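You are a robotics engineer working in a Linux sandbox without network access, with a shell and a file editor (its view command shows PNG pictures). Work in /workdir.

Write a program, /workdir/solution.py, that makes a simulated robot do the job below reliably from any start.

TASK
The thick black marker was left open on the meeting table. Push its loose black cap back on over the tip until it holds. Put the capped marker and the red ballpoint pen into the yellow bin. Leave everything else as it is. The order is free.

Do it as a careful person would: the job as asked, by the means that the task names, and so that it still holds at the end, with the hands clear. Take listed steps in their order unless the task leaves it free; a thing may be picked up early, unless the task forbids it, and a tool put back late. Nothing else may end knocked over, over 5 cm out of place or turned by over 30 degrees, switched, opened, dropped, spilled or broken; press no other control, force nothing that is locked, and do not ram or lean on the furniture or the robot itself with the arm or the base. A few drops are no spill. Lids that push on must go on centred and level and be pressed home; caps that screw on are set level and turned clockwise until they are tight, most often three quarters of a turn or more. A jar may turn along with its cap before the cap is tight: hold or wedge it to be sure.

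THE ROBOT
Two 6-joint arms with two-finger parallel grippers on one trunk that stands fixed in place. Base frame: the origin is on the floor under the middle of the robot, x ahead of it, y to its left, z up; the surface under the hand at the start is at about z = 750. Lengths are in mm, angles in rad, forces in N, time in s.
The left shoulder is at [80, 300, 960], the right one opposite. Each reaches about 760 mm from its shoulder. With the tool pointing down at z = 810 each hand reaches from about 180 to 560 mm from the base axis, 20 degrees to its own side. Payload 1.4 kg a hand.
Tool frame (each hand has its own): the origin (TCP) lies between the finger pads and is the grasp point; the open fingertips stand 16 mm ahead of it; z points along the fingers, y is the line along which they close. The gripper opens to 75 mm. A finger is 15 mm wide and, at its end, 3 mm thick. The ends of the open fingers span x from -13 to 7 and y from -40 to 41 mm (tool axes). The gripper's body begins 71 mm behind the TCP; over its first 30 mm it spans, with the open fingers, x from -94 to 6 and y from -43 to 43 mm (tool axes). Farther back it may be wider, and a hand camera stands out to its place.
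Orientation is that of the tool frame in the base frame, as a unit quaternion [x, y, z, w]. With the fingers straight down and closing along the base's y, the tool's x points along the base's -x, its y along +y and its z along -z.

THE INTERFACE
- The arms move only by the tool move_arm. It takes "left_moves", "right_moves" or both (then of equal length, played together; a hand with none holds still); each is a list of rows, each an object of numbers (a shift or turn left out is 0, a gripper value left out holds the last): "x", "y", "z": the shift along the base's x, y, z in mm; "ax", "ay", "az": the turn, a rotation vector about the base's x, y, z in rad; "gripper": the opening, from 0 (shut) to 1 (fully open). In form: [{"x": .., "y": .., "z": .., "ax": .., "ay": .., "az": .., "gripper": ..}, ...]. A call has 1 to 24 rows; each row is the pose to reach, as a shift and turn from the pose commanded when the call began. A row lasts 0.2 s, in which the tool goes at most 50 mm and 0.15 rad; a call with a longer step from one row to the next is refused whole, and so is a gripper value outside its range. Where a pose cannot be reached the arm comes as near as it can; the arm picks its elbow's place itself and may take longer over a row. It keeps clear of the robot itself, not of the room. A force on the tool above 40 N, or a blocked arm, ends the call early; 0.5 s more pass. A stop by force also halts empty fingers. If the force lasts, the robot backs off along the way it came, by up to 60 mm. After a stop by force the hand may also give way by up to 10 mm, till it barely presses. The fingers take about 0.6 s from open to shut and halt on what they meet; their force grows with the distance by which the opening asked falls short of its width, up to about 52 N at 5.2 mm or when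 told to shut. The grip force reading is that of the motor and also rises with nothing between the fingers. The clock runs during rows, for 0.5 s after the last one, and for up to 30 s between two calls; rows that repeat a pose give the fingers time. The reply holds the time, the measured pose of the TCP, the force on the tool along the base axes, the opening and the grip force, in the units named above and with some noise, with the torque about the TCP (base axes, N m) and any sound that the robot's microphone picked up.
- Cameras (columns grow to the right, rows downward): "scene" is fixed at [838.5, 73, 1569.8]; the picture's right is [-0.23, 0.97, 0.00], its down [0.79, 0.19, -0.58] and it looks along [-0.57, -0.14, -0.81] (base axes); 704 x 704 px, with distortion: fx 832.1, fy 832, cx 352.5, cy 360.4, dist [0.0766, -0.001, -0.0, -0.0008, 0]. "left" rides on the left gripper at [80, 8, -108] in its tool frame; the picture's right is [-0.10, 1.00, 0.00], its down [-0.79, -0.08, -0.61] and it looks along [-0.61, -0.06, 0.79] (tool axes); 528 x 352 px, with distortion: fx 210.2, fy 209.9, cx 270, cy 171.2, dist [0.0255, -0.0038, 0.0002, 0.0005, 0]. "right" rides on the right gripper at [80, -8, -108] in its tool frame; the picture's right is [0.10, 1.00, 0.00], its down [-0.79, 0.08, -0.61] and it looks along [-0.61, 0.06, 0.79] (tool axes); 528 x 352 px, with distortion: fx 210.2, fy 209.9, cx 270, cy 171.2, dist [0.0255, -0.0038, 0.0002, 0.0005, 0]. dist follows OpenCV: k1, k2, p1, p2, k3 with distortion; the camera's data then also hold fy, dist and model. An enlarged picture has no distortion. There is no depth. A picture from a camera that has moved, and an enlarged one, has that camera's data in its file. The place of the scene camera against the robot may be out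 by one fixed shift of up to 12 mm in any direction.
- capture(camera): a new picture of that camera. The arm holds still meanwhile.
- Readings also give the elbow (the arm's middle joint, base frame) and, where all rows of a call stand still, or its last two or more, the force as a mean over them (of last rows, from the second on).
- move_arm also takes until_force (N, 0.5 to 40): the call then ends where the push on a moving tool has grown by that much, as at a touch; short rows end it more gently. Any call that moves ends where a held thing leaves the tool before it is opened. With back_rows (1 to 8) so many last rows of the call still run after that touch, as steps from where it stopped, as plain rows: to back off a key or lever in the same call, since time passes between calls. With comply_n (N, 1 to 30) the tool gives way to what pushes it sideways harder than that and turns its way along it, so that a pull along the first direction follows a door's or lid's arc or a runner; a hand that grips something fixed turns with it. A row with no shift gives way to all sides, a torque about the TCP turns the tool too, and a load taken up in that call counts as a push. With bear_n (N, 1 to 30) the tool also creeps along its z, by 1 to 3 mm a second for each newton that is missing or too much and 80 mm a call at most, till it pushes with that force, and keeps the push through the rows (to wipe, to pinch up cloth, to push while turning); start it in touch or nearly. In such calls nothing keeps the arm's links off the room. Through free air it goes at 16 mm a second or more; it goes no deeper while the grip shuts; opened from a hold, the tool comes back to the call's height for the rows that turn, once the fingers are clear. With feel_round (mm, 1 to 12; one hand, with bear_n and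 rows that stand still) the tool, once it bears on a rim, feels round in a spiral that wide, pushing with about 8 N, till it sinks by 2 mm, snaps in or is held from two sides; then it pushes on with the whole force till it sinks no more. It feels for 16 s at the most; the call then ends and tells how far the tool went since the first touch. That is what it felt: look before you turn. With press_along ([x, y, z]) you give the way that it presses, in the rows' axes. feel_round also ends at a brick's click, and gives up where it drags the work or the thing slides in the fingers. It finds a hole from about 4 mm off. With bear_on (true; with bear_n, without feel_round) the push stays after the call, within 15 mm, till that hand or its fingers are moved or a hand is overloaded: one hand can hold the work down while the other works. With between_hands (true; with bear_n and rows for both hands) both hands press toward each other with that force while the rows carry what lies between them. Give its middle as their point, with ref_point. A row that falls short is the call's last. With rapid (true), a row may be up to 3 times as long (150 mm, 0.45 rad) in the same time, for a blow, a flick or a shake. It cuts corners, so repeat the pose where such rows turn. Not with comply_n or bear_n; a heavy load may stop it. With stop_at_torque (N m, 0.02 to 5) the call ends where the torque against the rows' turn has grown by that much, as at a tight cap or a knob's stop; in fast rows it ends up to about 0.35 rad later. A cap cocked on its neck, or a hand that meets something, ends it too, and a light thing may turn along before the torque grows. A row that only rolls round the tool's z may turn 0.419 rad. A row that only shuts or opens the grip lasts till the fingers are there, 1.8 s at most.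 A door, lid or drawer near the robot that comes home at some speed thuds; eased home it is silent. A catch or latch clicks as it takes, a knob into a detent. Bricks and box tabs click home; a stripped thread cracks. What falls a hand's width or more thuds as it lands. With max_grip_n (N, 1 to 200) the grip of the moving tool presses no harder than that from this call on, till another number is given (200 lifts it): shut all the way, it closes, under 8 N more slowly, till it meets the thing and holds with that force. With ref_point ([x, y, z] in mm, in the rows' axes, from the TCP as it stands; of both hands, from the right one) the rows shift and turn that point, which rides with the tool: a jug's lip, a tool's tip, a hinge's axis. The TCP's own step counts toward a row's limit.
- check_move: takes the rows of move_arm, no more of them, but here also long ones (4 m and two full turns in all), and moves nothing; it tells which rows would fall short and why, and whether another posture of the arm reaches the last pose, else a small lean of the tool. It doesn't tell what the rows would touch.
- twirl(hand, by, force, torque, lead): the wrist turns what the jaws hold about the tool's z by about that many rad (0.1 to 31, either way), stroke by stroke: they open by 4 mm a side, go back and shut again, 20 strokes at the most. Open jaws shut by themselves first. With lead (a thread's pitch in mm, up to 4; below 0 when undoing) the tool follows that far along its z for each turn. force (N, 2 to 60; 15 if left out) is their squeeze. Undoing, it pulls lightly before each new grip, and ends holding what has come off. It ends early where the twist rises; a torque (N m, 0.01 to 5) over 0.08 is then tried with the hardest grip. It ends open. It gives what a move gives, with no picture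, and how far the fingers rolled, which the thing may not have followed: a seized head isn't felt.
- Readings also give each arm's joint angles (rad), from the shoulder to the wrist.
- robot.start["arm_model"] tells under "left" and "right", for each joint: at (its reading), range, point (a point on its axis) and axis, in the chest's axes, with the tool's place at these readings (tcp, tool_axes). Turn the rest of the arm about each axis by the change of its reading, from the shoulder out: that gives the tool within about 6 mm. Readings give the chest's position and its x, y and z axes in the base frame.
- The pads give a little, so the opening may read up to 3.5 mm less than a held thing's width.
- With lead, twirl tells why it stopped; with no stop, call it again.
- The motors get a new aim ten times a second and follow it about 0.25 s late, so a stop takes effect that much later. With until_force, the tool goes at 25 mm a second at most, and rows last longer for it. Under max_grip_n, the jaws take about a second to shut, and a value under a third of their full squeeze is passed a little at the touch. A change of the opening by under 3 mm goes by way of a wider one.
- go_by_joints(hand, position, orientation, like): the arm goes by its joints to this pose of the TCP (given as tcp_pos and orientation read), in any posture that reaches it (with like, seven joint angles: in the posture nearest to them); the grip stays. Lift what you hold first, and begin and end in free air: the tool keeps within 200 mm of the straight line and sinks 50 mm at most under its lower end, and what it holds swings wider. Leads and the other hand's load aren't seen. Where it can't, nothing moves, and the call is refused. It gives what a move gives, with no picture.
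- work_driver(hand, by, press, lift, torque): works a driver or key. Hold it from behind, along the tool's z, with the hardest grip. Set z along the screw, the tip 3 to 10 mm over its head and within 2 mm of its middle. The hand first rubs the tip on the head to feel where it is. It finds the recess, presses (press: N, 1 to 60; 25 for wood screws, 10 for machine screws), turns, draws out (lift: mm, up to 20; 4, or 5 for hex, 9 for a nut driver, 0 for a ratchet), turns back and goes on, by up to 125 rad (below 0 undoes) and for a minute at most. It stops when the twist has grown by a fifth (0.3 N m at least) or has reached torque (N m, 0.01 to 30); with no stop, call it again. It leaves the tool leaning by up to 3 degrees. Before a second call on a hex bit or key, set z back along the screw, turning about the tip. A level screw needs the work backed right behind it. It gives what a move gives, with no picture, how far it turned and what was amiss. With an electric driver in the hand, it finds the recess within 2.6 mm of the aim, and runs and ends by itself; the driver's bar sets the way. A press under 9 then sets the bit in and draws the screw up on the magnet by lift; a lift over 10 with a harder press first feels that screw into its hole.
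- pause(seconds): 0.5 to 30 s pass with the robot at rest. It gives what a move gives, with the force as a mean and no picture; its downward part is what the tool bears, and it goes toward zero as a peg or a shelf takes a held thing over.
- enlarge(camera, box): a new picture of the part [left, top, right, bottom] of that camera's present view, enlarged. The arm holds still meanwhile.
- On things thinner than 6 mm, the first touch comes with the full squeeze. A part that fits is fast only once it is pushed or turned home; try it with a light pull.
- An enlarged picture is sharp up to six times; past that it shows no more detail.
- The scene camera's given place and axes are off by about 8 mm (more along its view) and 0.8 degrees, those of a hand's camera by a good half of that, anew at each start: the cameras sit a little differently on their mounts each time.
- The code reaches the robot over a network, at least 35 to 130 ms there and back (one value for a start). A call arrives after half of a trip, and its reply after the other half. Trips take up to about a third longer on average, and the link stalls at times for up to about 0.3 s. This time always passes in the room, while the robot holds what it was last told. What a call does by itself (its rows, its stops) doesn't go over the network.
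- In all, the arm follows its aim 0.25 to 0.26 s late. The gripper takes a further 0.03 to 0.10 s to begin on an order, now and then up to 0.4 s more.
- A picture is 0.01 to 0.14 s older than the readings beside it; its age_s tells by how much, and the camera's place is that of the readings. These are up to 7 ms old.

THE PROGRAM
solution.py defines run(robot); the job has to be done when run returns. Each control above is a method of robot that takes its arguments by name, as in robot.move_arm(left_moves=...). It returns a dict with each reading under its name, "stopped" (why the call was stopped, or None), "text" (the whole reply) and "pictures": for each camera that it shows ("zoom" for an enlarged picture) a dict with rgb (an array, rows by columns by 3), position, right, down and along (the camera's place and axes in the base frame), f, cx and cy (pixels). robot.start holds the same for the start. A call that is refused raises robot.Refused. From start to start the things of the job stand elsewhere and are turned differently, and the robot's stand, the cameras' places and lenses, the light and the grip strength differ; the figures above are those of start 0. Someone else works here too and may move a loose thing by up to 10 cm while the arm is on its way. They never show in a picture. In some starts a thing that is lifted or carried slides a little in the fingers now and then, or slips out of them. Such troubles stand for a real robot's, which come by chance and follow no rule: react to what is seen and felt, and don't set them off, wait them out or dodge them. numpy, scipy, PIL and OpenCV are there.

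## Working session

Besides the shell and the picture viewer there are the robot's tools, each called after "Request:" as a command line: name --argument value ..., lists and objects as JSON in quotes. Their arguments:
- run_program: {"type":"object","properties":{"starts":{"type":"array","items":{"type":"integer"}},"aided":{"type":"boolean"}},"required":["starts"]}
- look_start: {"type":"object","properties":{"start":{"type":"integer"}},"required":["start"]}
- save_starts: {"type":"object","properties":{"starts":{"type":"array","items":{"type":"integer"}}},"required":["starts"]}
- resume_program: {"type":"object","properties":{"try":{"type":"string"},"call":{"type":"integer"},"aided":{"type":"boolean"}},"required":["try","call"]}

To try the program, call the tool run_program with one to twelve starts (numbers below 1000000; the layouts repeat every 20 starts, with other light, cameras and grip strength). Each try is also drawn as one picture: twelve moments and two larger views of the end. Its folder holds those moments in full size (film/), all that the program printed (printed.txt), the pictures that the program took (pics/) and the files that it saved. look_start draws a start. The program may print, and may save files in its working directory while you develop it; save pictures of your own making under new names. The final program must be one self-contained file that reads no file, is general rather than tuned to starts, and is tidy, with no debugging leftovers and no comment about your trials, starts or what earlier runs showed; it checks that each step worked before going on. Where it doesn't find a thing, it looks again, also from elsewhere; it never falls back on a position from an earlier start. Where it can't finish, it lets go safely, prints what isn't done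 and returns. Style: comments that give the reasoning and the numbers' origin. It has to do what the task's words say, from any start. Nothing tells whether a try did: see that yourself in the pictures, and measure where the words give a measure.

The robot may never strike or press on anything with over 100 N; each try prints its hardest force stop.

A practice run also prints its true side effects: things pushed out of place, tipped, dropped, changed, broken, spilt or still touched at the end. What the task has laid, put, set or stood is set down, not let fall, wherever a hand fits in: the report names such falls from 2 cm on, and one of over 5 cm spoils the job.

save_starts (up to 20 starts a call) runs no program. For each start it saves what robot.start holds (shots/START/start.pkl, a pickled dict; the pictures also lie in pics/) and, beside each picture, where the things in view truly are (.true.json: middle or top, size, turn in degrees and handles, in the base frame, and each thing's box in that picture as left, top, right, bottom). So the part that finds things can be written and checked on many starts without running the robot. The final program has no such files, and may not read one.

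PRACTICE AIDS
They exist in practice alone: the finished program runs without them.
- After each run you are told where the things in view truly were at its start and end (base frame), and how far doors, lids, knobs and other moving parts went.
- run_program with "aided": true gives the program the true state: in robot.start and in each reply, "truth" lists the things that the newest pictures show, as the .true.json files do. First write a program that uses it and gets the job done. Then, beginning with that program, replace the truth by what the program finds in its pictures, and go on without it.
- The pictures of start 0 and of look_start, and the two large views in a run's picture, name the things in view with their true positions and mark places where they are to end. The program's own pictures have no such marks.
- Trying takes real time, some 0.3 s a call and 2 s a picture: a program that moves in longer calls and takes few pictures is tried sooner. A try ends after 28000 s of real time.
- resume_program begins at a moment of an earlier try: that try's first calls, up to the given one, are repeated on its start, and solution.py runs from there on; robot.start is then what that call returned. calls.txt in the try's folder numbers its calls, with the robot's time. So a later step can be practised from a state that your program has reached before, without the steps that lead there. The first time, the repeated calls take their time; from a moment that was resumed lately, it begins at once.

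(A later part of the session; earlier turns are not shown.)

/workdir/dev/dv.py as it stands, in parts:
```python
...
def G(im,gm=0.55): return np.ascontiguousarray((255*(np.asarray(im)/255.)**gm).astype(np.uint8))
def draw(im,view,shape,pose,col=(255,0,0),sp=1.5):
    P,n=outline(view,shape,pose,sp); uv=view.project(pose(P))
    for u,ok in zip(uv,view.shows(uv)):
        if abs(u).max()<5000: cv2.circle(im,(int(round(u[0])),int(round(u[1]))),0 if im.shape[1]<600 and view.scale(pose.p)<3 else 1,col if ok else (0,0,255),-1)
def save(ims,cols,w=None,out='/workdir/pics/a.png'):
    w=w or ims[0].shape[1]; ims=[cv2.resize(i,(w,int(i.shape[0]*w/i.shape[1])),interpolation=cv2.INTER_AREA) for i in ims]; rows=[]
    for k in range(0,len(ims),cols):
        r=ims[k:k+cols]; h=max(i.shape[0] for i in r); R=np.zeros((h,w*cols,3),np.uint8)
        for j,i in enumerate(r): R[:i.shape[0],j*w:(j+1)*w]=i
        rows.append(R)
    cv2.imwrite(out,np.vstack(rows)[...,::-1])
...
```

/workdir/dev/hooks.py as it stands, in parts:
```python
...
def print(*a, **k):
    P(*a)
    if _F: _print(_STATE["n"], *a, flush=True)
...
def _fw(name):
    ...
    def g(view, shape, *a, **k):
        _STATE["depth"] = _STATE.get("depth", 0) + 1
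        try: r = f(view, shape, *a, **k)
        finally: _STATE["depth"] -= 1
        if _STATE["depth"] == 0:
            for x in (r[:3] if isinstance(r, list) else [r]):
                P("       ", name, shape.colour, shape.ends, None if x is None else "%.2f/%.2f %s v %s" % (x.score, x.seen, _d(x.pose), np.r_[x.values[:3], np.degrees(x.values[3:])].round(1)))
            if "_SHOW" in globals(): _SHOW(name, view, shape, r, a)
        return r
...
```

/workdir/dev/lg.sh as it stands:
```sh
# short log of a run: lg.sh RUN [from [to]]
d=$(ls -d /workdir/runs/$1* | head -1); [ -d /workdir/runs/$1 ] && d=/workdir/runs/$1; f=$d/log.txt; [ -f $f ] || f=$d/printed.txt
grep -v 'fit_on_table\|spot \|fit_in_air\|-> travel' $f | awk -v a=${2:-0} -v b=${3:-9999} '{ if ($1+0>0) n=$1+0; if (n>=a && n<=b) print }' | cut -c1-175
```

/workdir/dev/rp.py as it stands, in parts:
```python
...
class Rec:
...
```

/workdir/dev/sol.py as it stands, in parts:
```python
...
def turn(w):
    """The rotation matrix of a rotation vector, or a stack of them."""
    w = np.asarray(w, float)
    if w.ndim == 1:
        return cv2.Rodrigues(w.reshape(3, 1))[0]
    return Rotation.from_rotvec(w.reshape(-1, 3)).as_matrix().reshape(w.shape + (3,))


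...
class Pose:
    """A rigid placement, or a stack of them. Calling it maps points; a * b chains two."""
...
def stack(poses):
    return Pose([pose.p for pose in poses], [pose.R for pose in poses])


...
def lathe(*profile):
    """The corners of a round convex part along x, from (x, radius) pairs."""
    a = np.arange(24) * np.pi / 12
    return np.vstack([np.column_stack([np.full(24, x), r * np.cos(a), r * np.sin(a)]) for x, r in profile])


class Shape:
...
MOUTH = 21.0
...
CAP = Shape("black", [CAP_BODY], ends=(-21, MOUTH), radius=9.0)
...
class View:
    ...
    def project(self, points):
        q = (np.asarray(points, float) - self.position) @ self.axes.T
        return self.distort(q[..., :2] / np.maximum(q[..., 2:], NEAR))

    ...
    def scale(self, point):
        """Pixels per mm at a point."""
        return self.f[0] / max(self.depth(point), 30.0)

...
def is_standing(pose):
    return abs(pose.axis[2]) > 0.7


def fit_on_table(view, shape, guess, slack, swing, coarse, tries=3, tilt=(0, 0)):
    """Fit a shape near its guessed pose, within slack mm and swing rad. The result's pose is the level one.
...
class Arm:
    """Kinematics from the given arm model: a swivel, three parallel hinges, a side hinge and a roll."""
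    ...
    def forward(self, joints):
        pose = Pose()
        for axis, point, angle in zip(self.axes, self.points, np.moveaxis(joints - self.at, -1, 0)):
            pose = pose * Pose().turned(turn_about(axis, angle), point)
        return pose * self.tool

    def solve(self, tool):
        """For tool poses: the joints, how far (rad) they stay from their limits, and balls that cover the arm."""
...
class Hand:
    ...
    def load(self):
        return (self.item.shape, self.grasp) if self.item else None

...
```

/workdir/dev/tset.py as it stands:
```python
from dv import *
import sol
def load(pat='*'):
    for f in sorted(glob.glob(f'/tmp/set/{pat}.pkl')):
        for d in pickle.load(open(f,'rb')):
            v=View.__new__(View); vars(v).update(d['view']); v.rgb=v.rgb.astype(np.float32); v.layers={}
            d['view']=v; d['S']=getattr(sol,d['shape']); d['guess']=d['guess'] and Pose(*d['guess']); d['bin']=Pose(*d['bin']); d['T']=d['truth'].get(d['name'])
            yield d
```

View /workdir/pics/a.png

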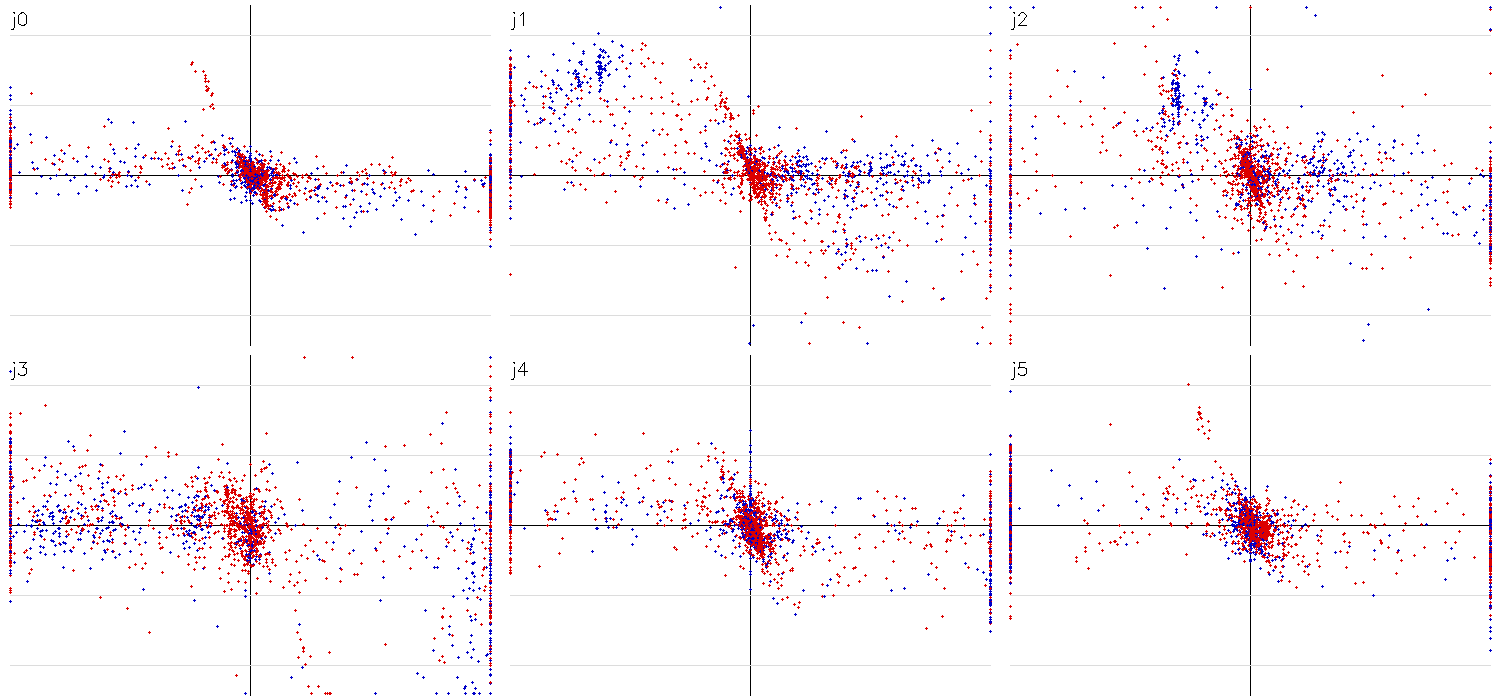

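```bash
cd /workdir/dev && cat > t28.py <<'EOF'
from dv import *
from rp import *
from scipy.optimize import minimize
seqs=[]
for d in sorted(glob.glob('/workdir/runs/011*')+glob.glob('/workdir/runs/015*')):
    run=os.path.basename(d); r=Rec(run); st=last=r.log[0][2]
    arms={h:Arm(st['arm_model'][h],np.array(st['chest position'])) for h in('left','right')}
    P=lambda o,h:Pose(o[h+'_tcp_pos'],Rotation.from_quat(o[h+'_orientation']).as_matrix())
    S={h:[] for h in arms}
    for n,(name,kw,o) in enumerate(r.log):
        if name=='move_arm':
            h='left' if kw.get('left_moves') else 'right'; R=kw[h+'_moves']; a=P(last,h)
            f=lambda R:Pose(a.p+[R.get(k,0) for k in 'xyz'],turn([R.get(k,0.) for k in('ax','ay','az')])@a.R)
            qs=arms[h].solve(stack([a]+[f(x) for x in R]))[0]; q1=arms[h].solve(P(o,h))[0]
            ok='x' in R[-1] and 'bear_n' not in kw and not o['stopped'] and 'out of reach' not in o['text']
            if 'bear_n' in kw: qs=np.array([qs[0],qs[0]+(q1-qs[0])+[0,.03,0,0,0,0]])
            J=np.array([(arms[h].forward(q1+1e-3*e).p-arms[h].forward(q1).p)/1e-3 for e in np.eye(6)])
            S[h].append((qs,q1,ok,J,run,n))
        if 'left_tcp_pos' in o: last=o
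    seqs+=list(S.values())
def sim(w):
    out=[]
    for s in seqs:
        lag=np.zeros(6)
        for qs,q1,ok,J,run,n in s:
            l0=lag
            for d in np.diff(qs,axis=0): lag=np.clip(lag+d,-w/2,w/2)
            if ok: out.append((q1-qs[-1],-(lag-l0),J,np.abs(qs[-1]-qs[0]).max()))
    return [np.array(x) for x in zip(*out)]
best=np.zeros(6)
ws=np.arange(0,.04,.002); E=[]
for w in ws:
    res,pred,J,big=sim(np.full(6,w)); E.append(np.abs(res-pred).mean(0))
E=np.array(E); best=ws[E.argmin(0)]; print(best,(E[0]*1e3).round(1),(E.min(0)*1e3).round(1))
res,pred,J,big=sim(best)
for lo,hi in((0,.02),(.02,.06),(.06,.5),(.5,9)):
    k=(big>=lo)&(big<hi)
    e0=np.linalg.norm(np.einsum('nj,njk->nk',res,J),axis=1)[k]; e1=np.linalg.norm(np.einsum('nj,njk->nk',res-pred,J),axis=1)[k]
    print(lo,hi,k.sum(),np.percentile(e0,[50,75,90,99]).round(1),np.percentile(e1,[50,75,90,99]).round(1))
EOF
python3 t28.py; cd ..; bash dev/lg.sh 011_start10 26 56; grep 'travel' runs/011_start10/log.txt | awk '$1>=20 && $1<=56'
```

```text
[0.006 0.022 0.016 0.014 0.01  0.01 ] [ 3.5 10.7 11.8 11.1  5.5  5.2] [2.7 5.6 9.1 9.  4.2 3.9]
0 0.02 468 [1.7 2.7 4.  6.7] [1.3 2.2 3.2 5.6]
0.02 0.06 311 [ 2.4  4.3  9.8 14.1] [ 1.5  2.4  4.1 11.7]
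0.06 0.5 697 [ 5.8 12.3 17.  25.9] [ 2.5  4.8  8.  16.2]
0.5 9 552 [ 5.3  7.8 10.7 15.8] [ 2.9  4.1  5.7 11.3]
 29   61.2 recover
 29   61.2 put_away pen
 29   61.2 find pen
 30   61.2   -> confirm True [411.7 -166.0 756.0] hd17 el0 TRUE [424.0, -137.0, 755.0] yaw -70.0 tilt 90
 30   61.2 pick pen right grasp [-37.5 0.0 22.2] hd180 el14 lim 16
Setback: the pen is no longer where it was.
 35   74.5 recover
 35   74.5 put_away pen
 35   74.5 find pen
 36   74.5   -> confirm True [424.3 -136.0 755.3] hd17 el0 TRUE [424.0, -137.0, 755.0] yaw -70.0 tilt 90
 36   74.5 pick pen left grasp [12.7 -0.0 21.9] hd0 el28 lim 99
Setback: the pen is no longer where it was.
 41   88.5 recover
 41   88.5 put_away pen
 41   88.5 find pen
 42   88.5   -> confirm True [411.2 -165.4 755.3] hd17 el0 TRUE [424.0, -137.0, 755.0] yaw -70.0 tilt 90
 42   88.5 pick pen right grasp [-37.5 0.0 22.2] hd180 el14 lim 16
Setback: the pen is no longer where it was.
 47  101.2 recover
 47  101.2 put_away pen
 47  101.2 find pen
 48  101.2   -> confirm True [424.6 -136.3 755.5] hd17 el0 TRUE [424.0, -137.0, 755.0] yaw -70.0 tilt 90
 48  101.2 pick pen left grasp [12.7 -0.0 21.9] hd0 el28 lim 99
Setback: the pen is no longer where it was.
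 53  114.2 recover
 53  114.2 put_cap_on
 53  114.2 find marker
Setback: the left hand has no free way.
 53  114.2 recover
 53  114.2 put_cap_on
 53  114.2 find marker
Setback: the bin has been moved.
 56  124.2 recover
 56  124.2 find_bingrep: runs/011_start10/log.txt: No such file or directory
```

```bash
cd /workdir && awk '$1>=72 && $1<=122' runs/015_start14/log.txt | cut -c1-170 | grep -v 'travel'; cd dev;  python3 rp.py 015_start14 77 78 79 80 81 82 83 84 w=500 2>&1 | tail -1
```

```text
 73  114.9   -> shut left 15.9
 75  116.7         fit_in_air black (-68, 68.0) 0.99/0.48 [289.7 246.4 804.0] hd-80 el0 v [-0.5 -0.  -0.2  0.   0.1]
 75  116.7   -> check_grasp left True grasp [-17.4 -0.0 7.2] hd0 el22 held [289.7 246.4 804.0] hd-80 el0 TRUE [290.0, 247.0, 805.0] yaw -171.0 tilt 90
 75  116.7 put_cap_on
 75  116.7 find cap
 77  121.1         fit_on_table yellow (0, 0) 0.89/1.00 [560.6 -99.9 759.0] hd5 el0 v [ 1.7 -2.8  2.4  0.   0.3  0. ]
 78  121.1         spot black (-21, 21.0) 0.95/1.00 [290.5 -100.8 771.2] hd0 el-90 v [-3.5 -2.8  0.2  0.  -0.1  0.2]
 78  121.1         spot black (-21, 21.0) 0.95/1.00 [280.9 -103.2 759.1] hd29 el0 v [-2.6 -1.7  0.1 -0.5 -0.1  0.1]
 78  121.1         spot black (-21, 21.0) 0.74/0.47 [658.7 23.7 770.8] hd0 el-90 v [ 4.2  2.7 -0.2 -0.   0.1 -0.1]
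 78  121.1 overlook [ 290. -101.  771.]
 80  124.0         spot black (-21, 21.0) 0.84/1.00 [287.4 -93.1 770.3] hd0 el-90 v [-6.6  1.4 -0.7  0.   0.4  0.2]
 80  124.0         spot black (-21, 21.0) 0.81/1.00 [302.9 -96.6 759.2] hd164 el0 v [ 1.9  1.4  0.2 14.7  0.1 -0.3]
 80  124.0         spot black (-21, 21.0) 0.46/1.00 [266.8 -52.6 770.5] hd0 el-90 v [-9.7 -3.6 -0.5  0.  -0.4  0.5]
 81  124.0         spot black (-21, 21.0) 0.76/1.00 [303.8 -98.2 759.2] hd173 el0 v [ 2.8 -0.2  0.2 23.6 -0.  -0.3]
 81  124.0         spot black (-21, 21.0) 0.74/1.00 [286.3 -91.8 769.7] hd0 el-90 v [-7.7  2.7 -1.3 -0.  -0.7  0.3]
 81  124.0         spot black (-21, 21.0) 0.51/1.00 [285.0 -95.5 758.9] hd174 el0 v [ 8.5 -4.5 -0.1 24.2 -0.4 -0.7]
 81  124.0         fit_on_table black (-21, 21.0) 0.52/1.00 [304.9 -98.3 759.5] hd173 el0 v [ 1.1 -0.1  0.4 -0.  -0.1 -0.4]
 81  124.0         fit_on_table black (-21, 21.0) 0.44/1.00 [285.4 -97.4 769.4] hd0 el-90 v [-0.9 -5.6 -0.3  0.   0.7  0.2]
 81  124.0         fit_on_table black (-21, 21.0) 0.44/1.00 [286.9 -96.2 759.1] hd174 el0 v [ 1.9 -0.7  0.1  0.1 -0.2 -0.7]
 81  124.0         fit_on_table black (-21, 21.0) 0.60/1.00 [288.9 -92.3 772.1] hd0 el-90 v [ 1.5  0.8  1.8 -0.  -0.5  1.6]
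 81  124.0         fit_on_table black (-21, 21.0) 0.52/1.00 [303.3 -98.1 759.0] hd-6 el0 v [-0.6  0.1 -0.1 -0.   0.   0.1]
 81  124.0         fit_on_table black (-21, 21.0) 0.46/1.00 [286.5 -96.1 758.8] hd-6 el0 v [ 1.5 -0.6 -0.2 -0.3 -0.2 -0.6]
 81  124.0   -> confirm False None TRUE [301.0, -100.0, 771.0] yaw -90.0 tilt 0
 82  124.0         spot black (-21, 21.0) 0.78/1.00 [288.8 -92.6 771.7] hd0 el-90 v [-5.2  1.9  0.7 -0.  -0.3  1.7]
 82  124.0         spot black (-21, 21.0) 0.76/1.00 [304.1 -98.4 758.9] hd173 el0 v [ 3.1 -0.4 -0.1 23.7  0.  -0.3]
 82  124.0         spot black (-21, 21.0) 0.57/1.00 [286.4 -95.8 759.2] hd173 el0 v [ 9.9 -4.8  0.2 23.8 -0.4 -0.9]
 82  124.0         fit_on_table black (-21, 21.0) 0.59/1.00 [288.4 -92.3 772.8] hd0 el-90 v [-0.4  0.2  1.1 -0.  -0.4  1.6]
 82  124.0         fit_on_table black (-21, 21.0) 0.52/1.00 [305.2 -98.4 759.1] hd173 el0 v [ 1.1 -0.   0.2 -0.  -0.  -0.4]
 82  124.0         fit_on_table black (-21, 21.0) 0.44/1.00 [287.5 -96.3 759.1] hd174 el0 v [ 1.1 -0.5 -0.1  0.4 -0.2 -0.4]
 82  124.0         fit_on_table black (-21, 21.0) 0.53/1.00 [303.7 -97.0 759.6] hd167 el0 v [ 0.8 -0.4  0.3  2.7 -0.1 -0.3]
 82  124.0         fit_on_table black (-21, 21.0) 0.52/1.00 [304.1 -98.3 758.6] hd-6 el0 v [-0.   0.1 -0.3 -0.1  0.   0. ]
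 82  124.0         fit_on_table black (-21, 21.0) 0.46/1.00 [287.1 -96.3 759.0] hd-6 el0 v [ 0.6 -0.5 -0.2  0.1 -0.1 -0.3]
 82  124.0         fit_on_table black (-21, 21.0) 0.52/1.00 [303.3 -96.9 759.3] hd-12 el0 v [ 0.4 -0.3  0.   2.7 -0.1 -0.1]
 82  124.0   -> confirm False None TRUE [301.0, -100.0, 771.0] yaw -90.0 tilt 0
 82  124.0 overlook [659.  24. 771.]
 84  129.2         spot black (-21, 21.0) 0.96/1.00 [304.3 -102.0 758.8] hd160 el0 v [-3.7 -0.5 -0.2 -4.1 -0.1  0. ]
 84  129.2         spot black (-21, 21.0) 0.92/1.00 [315.6 -100.5 770.8] hd0 el-90 v [-2.9  1.  -0.2 -0.  -0.3  0.5]
 84  129.2 overlook [350.   0. 750.]
 87  136.7         spot black (-21, 21.0) 0.96/1.00 [302.9 -95.4 770.0] hd0 el-90 v [-1.6 -4.4 -1.   0.  -0.3 -0.6]
 87  136.7         spot black (-21, 21.0) 0.82/0.97 [307.0 -101.6 758.5] hd118 el0 v [-4.5  3.4 -0.5 -1.2  0.6  0.3]
 87  136.7 overlook [350. 200. 750.]
 89  140.7         spot black (-21, 21.0) 0.92/0.66 [297.0 -118.5 758.7] hd72 el0 v [-0.5  0.5 -0.3 -2.8  0.5 -0.1]
 89  140.7         spot black (-21, 21.0) 0.80/0.56 [304.6 -90.6 770.9] hd0 el-90 v [ 0.1 -3.1 -0.1  0.  -0.1 -0.7]
 89  140.7         spot black (-21, 21.0) 0.70/0.54 [298.8 -113.1 771.3] hd0 el-90 v [ 1.3 -1.1  0.3  0.  -0.4  0.2]
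 89  140.7 overlook [ 350. -200.  750.]
 91  144.7         spot black (-21, 21.0) 0.52/1.00 [317.6 -162.0 771.1] hd0 el-90 v [ 2.6 -4.5  0.1 -0.  -0.1 -0.2]
 91  144.7         spot black (-21, 21.0) 0.47/1.00 [327.2 -165.3 759.0] hd146 el0 v [ -1.8  -0.8   0.  -18.3  -0.    0.1]
 91  144.7 overlook [260. 100. 750.]
 93  147.8         spot black (-21, 21.0) 0.99/1.00 [313.2 -106.7 758.9] hd123 el0 v [  1.7  -1.7  -0.1 -11.3   0.2   0. ]
 93  147.8         spot black (-21, 21.0) 0.98/1.00 [308.4 -101.7 769.0] hd0 el-90 v [  7.4 -14.2  -2.   -0.    0.9  -0.4]
 93  147.8         spot black (-21, 21.0) 0.94/1.00 [306.9 -94.9 759.9] hd121 el0 v [  5.9 -10.9   0.9  16.7  -1.2  -0.3]
 93  147.8 overlook [520. 220. 750.]
 96  153.7 overlook [ 520. -260.  750.]
 99  157.7         spot black (-21, 21.0) 0.75/1.00 [661.7 -216.3 760.0] hd-179 el0 v [ 7.2  0.7  1.  15.1  0.3 -1.4]
 99  157.7         spot black (-21, 21.0) 0.71/1.00 [672.8 -214.6 758.4] hd1 el0 v [ -6.2   5.9  -0.6 -13.7   0.3   0.8]
 99  157.7 overlook [320. 400. 750.]
102  161.4 overlook [ 320. -400.  750.]
105  165.2 overlook [560.   0. 750.]
108  173.8         spot black (-21, 21.0) 0.99/1.00 [298.4 -104.3 759.6] hd48 el0 v [  0.9   0.7   0.6 -11.5  -1.3   1.1]
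108  173.8         spot black (-21, 21.0) 0.99/1.00 [298.0 -104.9 769.1] hd0 el-90 v [-10.  -10.4  -1.9  -0.    0.3  -0.5]
108  173.8         spot black (-21, 21.0) 0.91/1.00 [284.4 -120.8 758.2] hd46 el0 v [  4.4   1.7  -0.8 -13.2   0.7  -0.8]
108  173.8 overlook [564. -92. 748.]
110  176.9 Setback: the cap is not to be found.
110  176.9 recover
110  176.9 put_cap_on
110  176.9 find cap
113  184.8         fit_on_table yellow (0, 0) 0.89/1.00 [560.8 -99.6 758.9] hd5 el0 v [ 1.9 -2.6  2.4  0.1  0.3  0.1]
114  184.8         spot black (-21, 21.0) 0.95/1.00 [290.6 -100.8 771.1] hd0 el-90 v [-3.4 -2.8  0.1  0.  -0.1  0.2]
114  184.8         spot black (-21, 21.0) 0.95/1.00 [280.9 -103.2 759.1] hd29 el0 v [-2.6 -1.7  0.1 -0.6 -0.1  0.1]
114  184.8         spot black (-21, 21.0) 0.73/0.47 [658.6 23.7 770.8] hd0 el-90 v [ 4.1  2.7 -0.2 -0.   0.1 -0.1]
114  184.8 overlook [ 291. -101.  771.]
116  187.8         spot black (-21, 21.0) 0.95/1.00 [299.9 -95.1 770.5] hd0 el-90 v [ 5.9  2.9 -0.5  0.  -0.2 -1.2]
116  187.8         spot black (-21, 21.0) 0.88/1.00 [304.4 -94.2 758.2] hd25 el0 v [-3.6 -3.2 -0.8 -4.6 -0.4  0.5]
116  187.8         spot black (-21, 21.0) 0.67/1.00 [291.9 -99.3 759.2] hd18 el0 v [ 4.9  2.2  0.2 18.7  0.2 -0.4]
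117  187.8         spot black (-21, 21.0) 0.96/1.00 [304.3 -97.8 765.6] hd0 el-90 v [10.3  0.2 -5.4 -0.   1.1 -0.3]
117  187.8         spot black (-21, 21.0) 0.82/1.00 [305.6 -94.1 758.3] hd30 el0 v [-2.4 -3.1 -0.7  0.8 -0.4  0.4]
117  187.8         spot black (-21, 21.0) 0.72/1.00 [307.0 -95.4 763.4] hd0 el-90 v [-8.  -7.9 -7.6 -0.   0.3  0.4]
117  187.8         fit_on_table black (-21, 21.0) 0.93/1.00 [306.7 -95.6 763.4] hd0 el-90 v [ 2.4  2.2 -2.2 -0.   0.4  0.3]
117  187.8         fit_on_table black (-21, 21.0) 0.65/1.00 [305.3 -94.5 758.1] hd30 el0 v [-0.3 -0.4 -0.2  0.  -0.2  0.2]
117  187.8         fit_on_table black (-21, 21.0) 0.95/1.00 [308.8 -93.7 761.6] hd0 el-90 v [ 1.8  1.7 -1.7 -0.  -0.1  0.8]
117  187.8         fit_on_table black (-21, 21.0) 0.91/1.00 [304.2 -97.8 765.8] hd0 el-90 v [ 4.3 -2.7 -4.8 -0.   1.1 -0.3]
117  187.8         fit_on_table black (-21, 21.0) 0.63/1.00 [305.1 -94.5 759.1] hd-148 el0 v [-0.5 -0.5  0.8  0.4 -0.1  0.1]
117  187.8   -> confirm True [308.8 -93.7 761.6] hd0 el-90 TRUE [301.0, -100.0, 771.0] yaw -90.0 tilt 0
117  187.8 pick cap right grasp [-2.0 0.0 13.5] hd0 el70 lim 99
119  190.8         fit_on_table yellow (0, 0) 0.89/1.00 [560.3 -99.9 759.1] hd5 el0 v [ 1.4 -2.8  2.6  0.   0.3  0. ]
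120  190.8         fit_on_table black (-21, 21.0) 0.88/1.00 [306.9 -88.3 763.0] hd0 el-90 v [-1.9  5.4  1.3  0.  -2.2  1.2]
120  190.8   -> track 0.88 [306.9 -88.3 763.0] hd0 el-90 TRUE [301.0, -100.0, 771.0] yaw -90.0 tilt 0
122  192.5         fit_on_table black (-21, 21.0) 0.89/1.00 [304.3 -88.5 763.9] hd0 el-90 v [-2.6 -0.2  1.   0.  -2.7  1. ]
122  192.5   -> track 0.89 [304.3 -88.5 763.9] hd0 el-90 TRUE [301.0, -100.0, 771.0] yaw -90.0 tilt 0
 84  129.2 END real 14 cpu 17
```

View /workdir/pics/a.png

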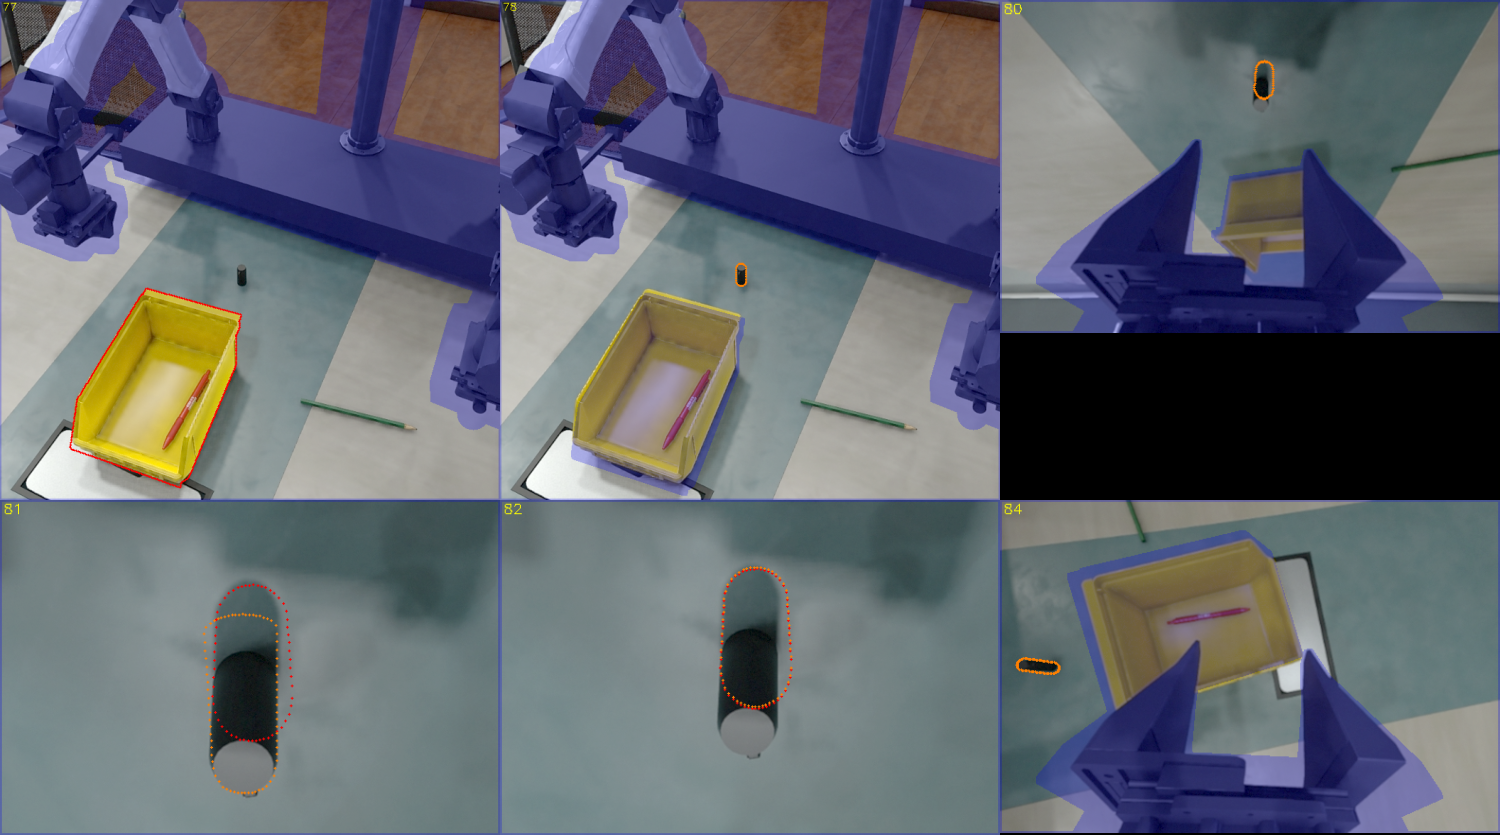

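```bash
cd /workdir/dev && cat collect.py; (time python3 collect.py 015) 2>&1 | tail -4
```

```text
"""python collect.py RUNPREFIX.. -> /tmp/set/RUN.pkl : views used in confirm/track with guess and truth"""
import sys,io,contextlib,glob,os,pickle,numpy as np
import rp
os.makedirs('/tmp/set',exist_ok=True)
def collect(run):
    rec=rp.Rec(run); g={'__name__':'sol','_REPLAY':True}
    exec(compile(open(rec.dir+'/solution.py').read(),'sol','exec'),g); out=[]; Job=g['Job']
    tv=Job.table_view
    def table_view(s,hand,item,place,at=None,margin=0.0):
        v=tv(s,hand,item,place,at,margin); fr=sys._getframe(1); kind=fr.f_code.co_name
        guess=fr.f_locals.get('guess') or item.pose
        t=g['_STATE']['truth']; names={g[k].ends:k for k in('PEN','MARKER','CAP','CAPPED')}
        out.append(dict(run=run,n=g['_STATE']['n'],kind=kind,slack=fr.f_locals.get('slack'),shape=names[item.shape.ends],hand=hand and hand.name,
            guess=guess and (guess.p,guess.R),place=place,bin=(s.bin.p,s.bin.R),truth={k:dict(x) for k,x in t.items()},name=g['_TN'][item.name],
            view={**{k:x for k,x in vars(v).items() if k not in('layers','rgb')},'rgb':v.rgb.astype(np.uint8)}))
        return v
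    Job.table_view=table_view
    with contextlib.redirect_stdout(io.StringIO()): g['run'](rp.Fake(rec))
    pickle.dump(out,open(f'/tmp/set/{run}.pkl','wb')); print(run,len(out))
if __name__=='__main__':
    from multiprocessing import Pool
    runs=[os.path.basename(d) for a in sys.argv[1:] for d in sorted(glob.glob(f'/workdir/runs/{a}*'))]
    Pool(2).map(collect,runs,1)

real	5m4.615s
user	8m34.635s
sys	0m52.331s
```

```bash
cd /workdir/dev && ls /tmp/set | wc -l && cat > t29.py <<'EOF'
from tset import *
import sol
SH=Shape("black",[lathe((-19.5,8.5),(-16,9),(MOUTH,9))],blank=[lathe((-21.5,9.3),(-19,9.3))],rings=((-20.3,-1),),ends=CAP.ends,radius=9.0)
ims=[]
for d in load():
    if d['shape']!='CAP' or d['kind'] not in('confirm','track') or not is_standing(d['guess']) or d['T']['tilt']>20: continue
    v,g=d['view'],d['guess']
    if np.linalg.norm(g.p[:2]-d['T']['centre'][:2])>60: continue
    sl=d['slack'] or 20
    a=fit_on_table(v,CAP,g,sl,0,1.0+sl/12 if d['slack'] else 1.5); b=fit_on_table(v,SH,g,sl,0,1.0+sl/12 if d['slack'] else 1.5)
    uv=lambda f:v.project(f.seeming.p)/v.scale(f.seeming.p)
    diff=np.linalg.norm(v.project(a.seeming.p)-v.project(b.seeming.p))/v.scale(a.seeming.p)
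    if a.score<0.8 or b.score>a.score:
        print(d['run'],d['n'],d['kind'],sl,'%.2f/%.2f'%(a.score,a.seen),'%.2f/%.2f'%(b.score,b.seen),'diff %.1f'%diff)
        im=G(v.rgb); draw(im,v,CAP,a.seeming); draw(im,v,SH,b.seeming,(0,255,0)); cv2.putText(im,'%s %d'%(d['run'],d['n']),(3,14),0,.5,(255,255,0)); ims.append(im)
save(ims[:16],4,450)
EOF
python3 t29.py
```

```text
23
010_start6 89 confirm 20 0.76/1.00 0.96/1.00 diff 0.8
010_start6 93 confirm 20 0.77/1.00 0.69/1.00 diff 1.5
011_start1 87 confirm 20 0.79/1.00 0.85/1.00 diff 1.5
011_start10 103 confirm 20 0.91/1.00 0.91/1.00 diff 1.1
011_start3 96 confirm 20 0.84/1.00 0.90/1.00 diff 1.3
011_start3 99 track 20 0.98/1.00 0.99/1.00 diff 0.5
011_start3 104 track 6 0.96/1.00 0.99/1.00 diff 0.4
011_start8 84 confirm 20 0.83/1.00 0.97/1.00 diff 0.8
011_start8 91 track 20 0.96/1.00 0.96/1.00 diff 0.4
011_start8 96 track 6 0.93/1.00 0.97/1.00 diff 0.3
011_start9 104 confirm 20 0.75/1.00 0.92/1.00 diff 1.0
015_start1 80 confirm 20 0.75/1.00 0.89/1.00 diff 1.5
015_start10 92 confirm 20 0.97/1.00 0.99/1.00 diff 0.7
015_start12 85 confirm 20 0.82/1.00 0.95/1.00 diff 1.0
015_start13 86 confirm 20 0.80/1.00 0.93/1.00 diff 1.0
015_start14 81 confirm 20 0.77/1.00 0.95/1.00 diff 1.2
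015_start15 80 confirm 20 0.88/1.00 0.97/1.00 diff 0.7
015_start16 86 confirm 20 0.84/1.00 0.97/1.00 diff 0.9
015_start19 97 confirm 20 0.77/1.00 0.53/1.00 diff 1.0
015_start3 93 confirm 20 0.78/1.00 0.92/1.00 diff 1.2
015_start3 96 track 35 0.98/1.00 0.99/1.00 diff 0.4
015_start3 102 track 6 0.79/1.00 0.78/1.00 diff 3.7
```

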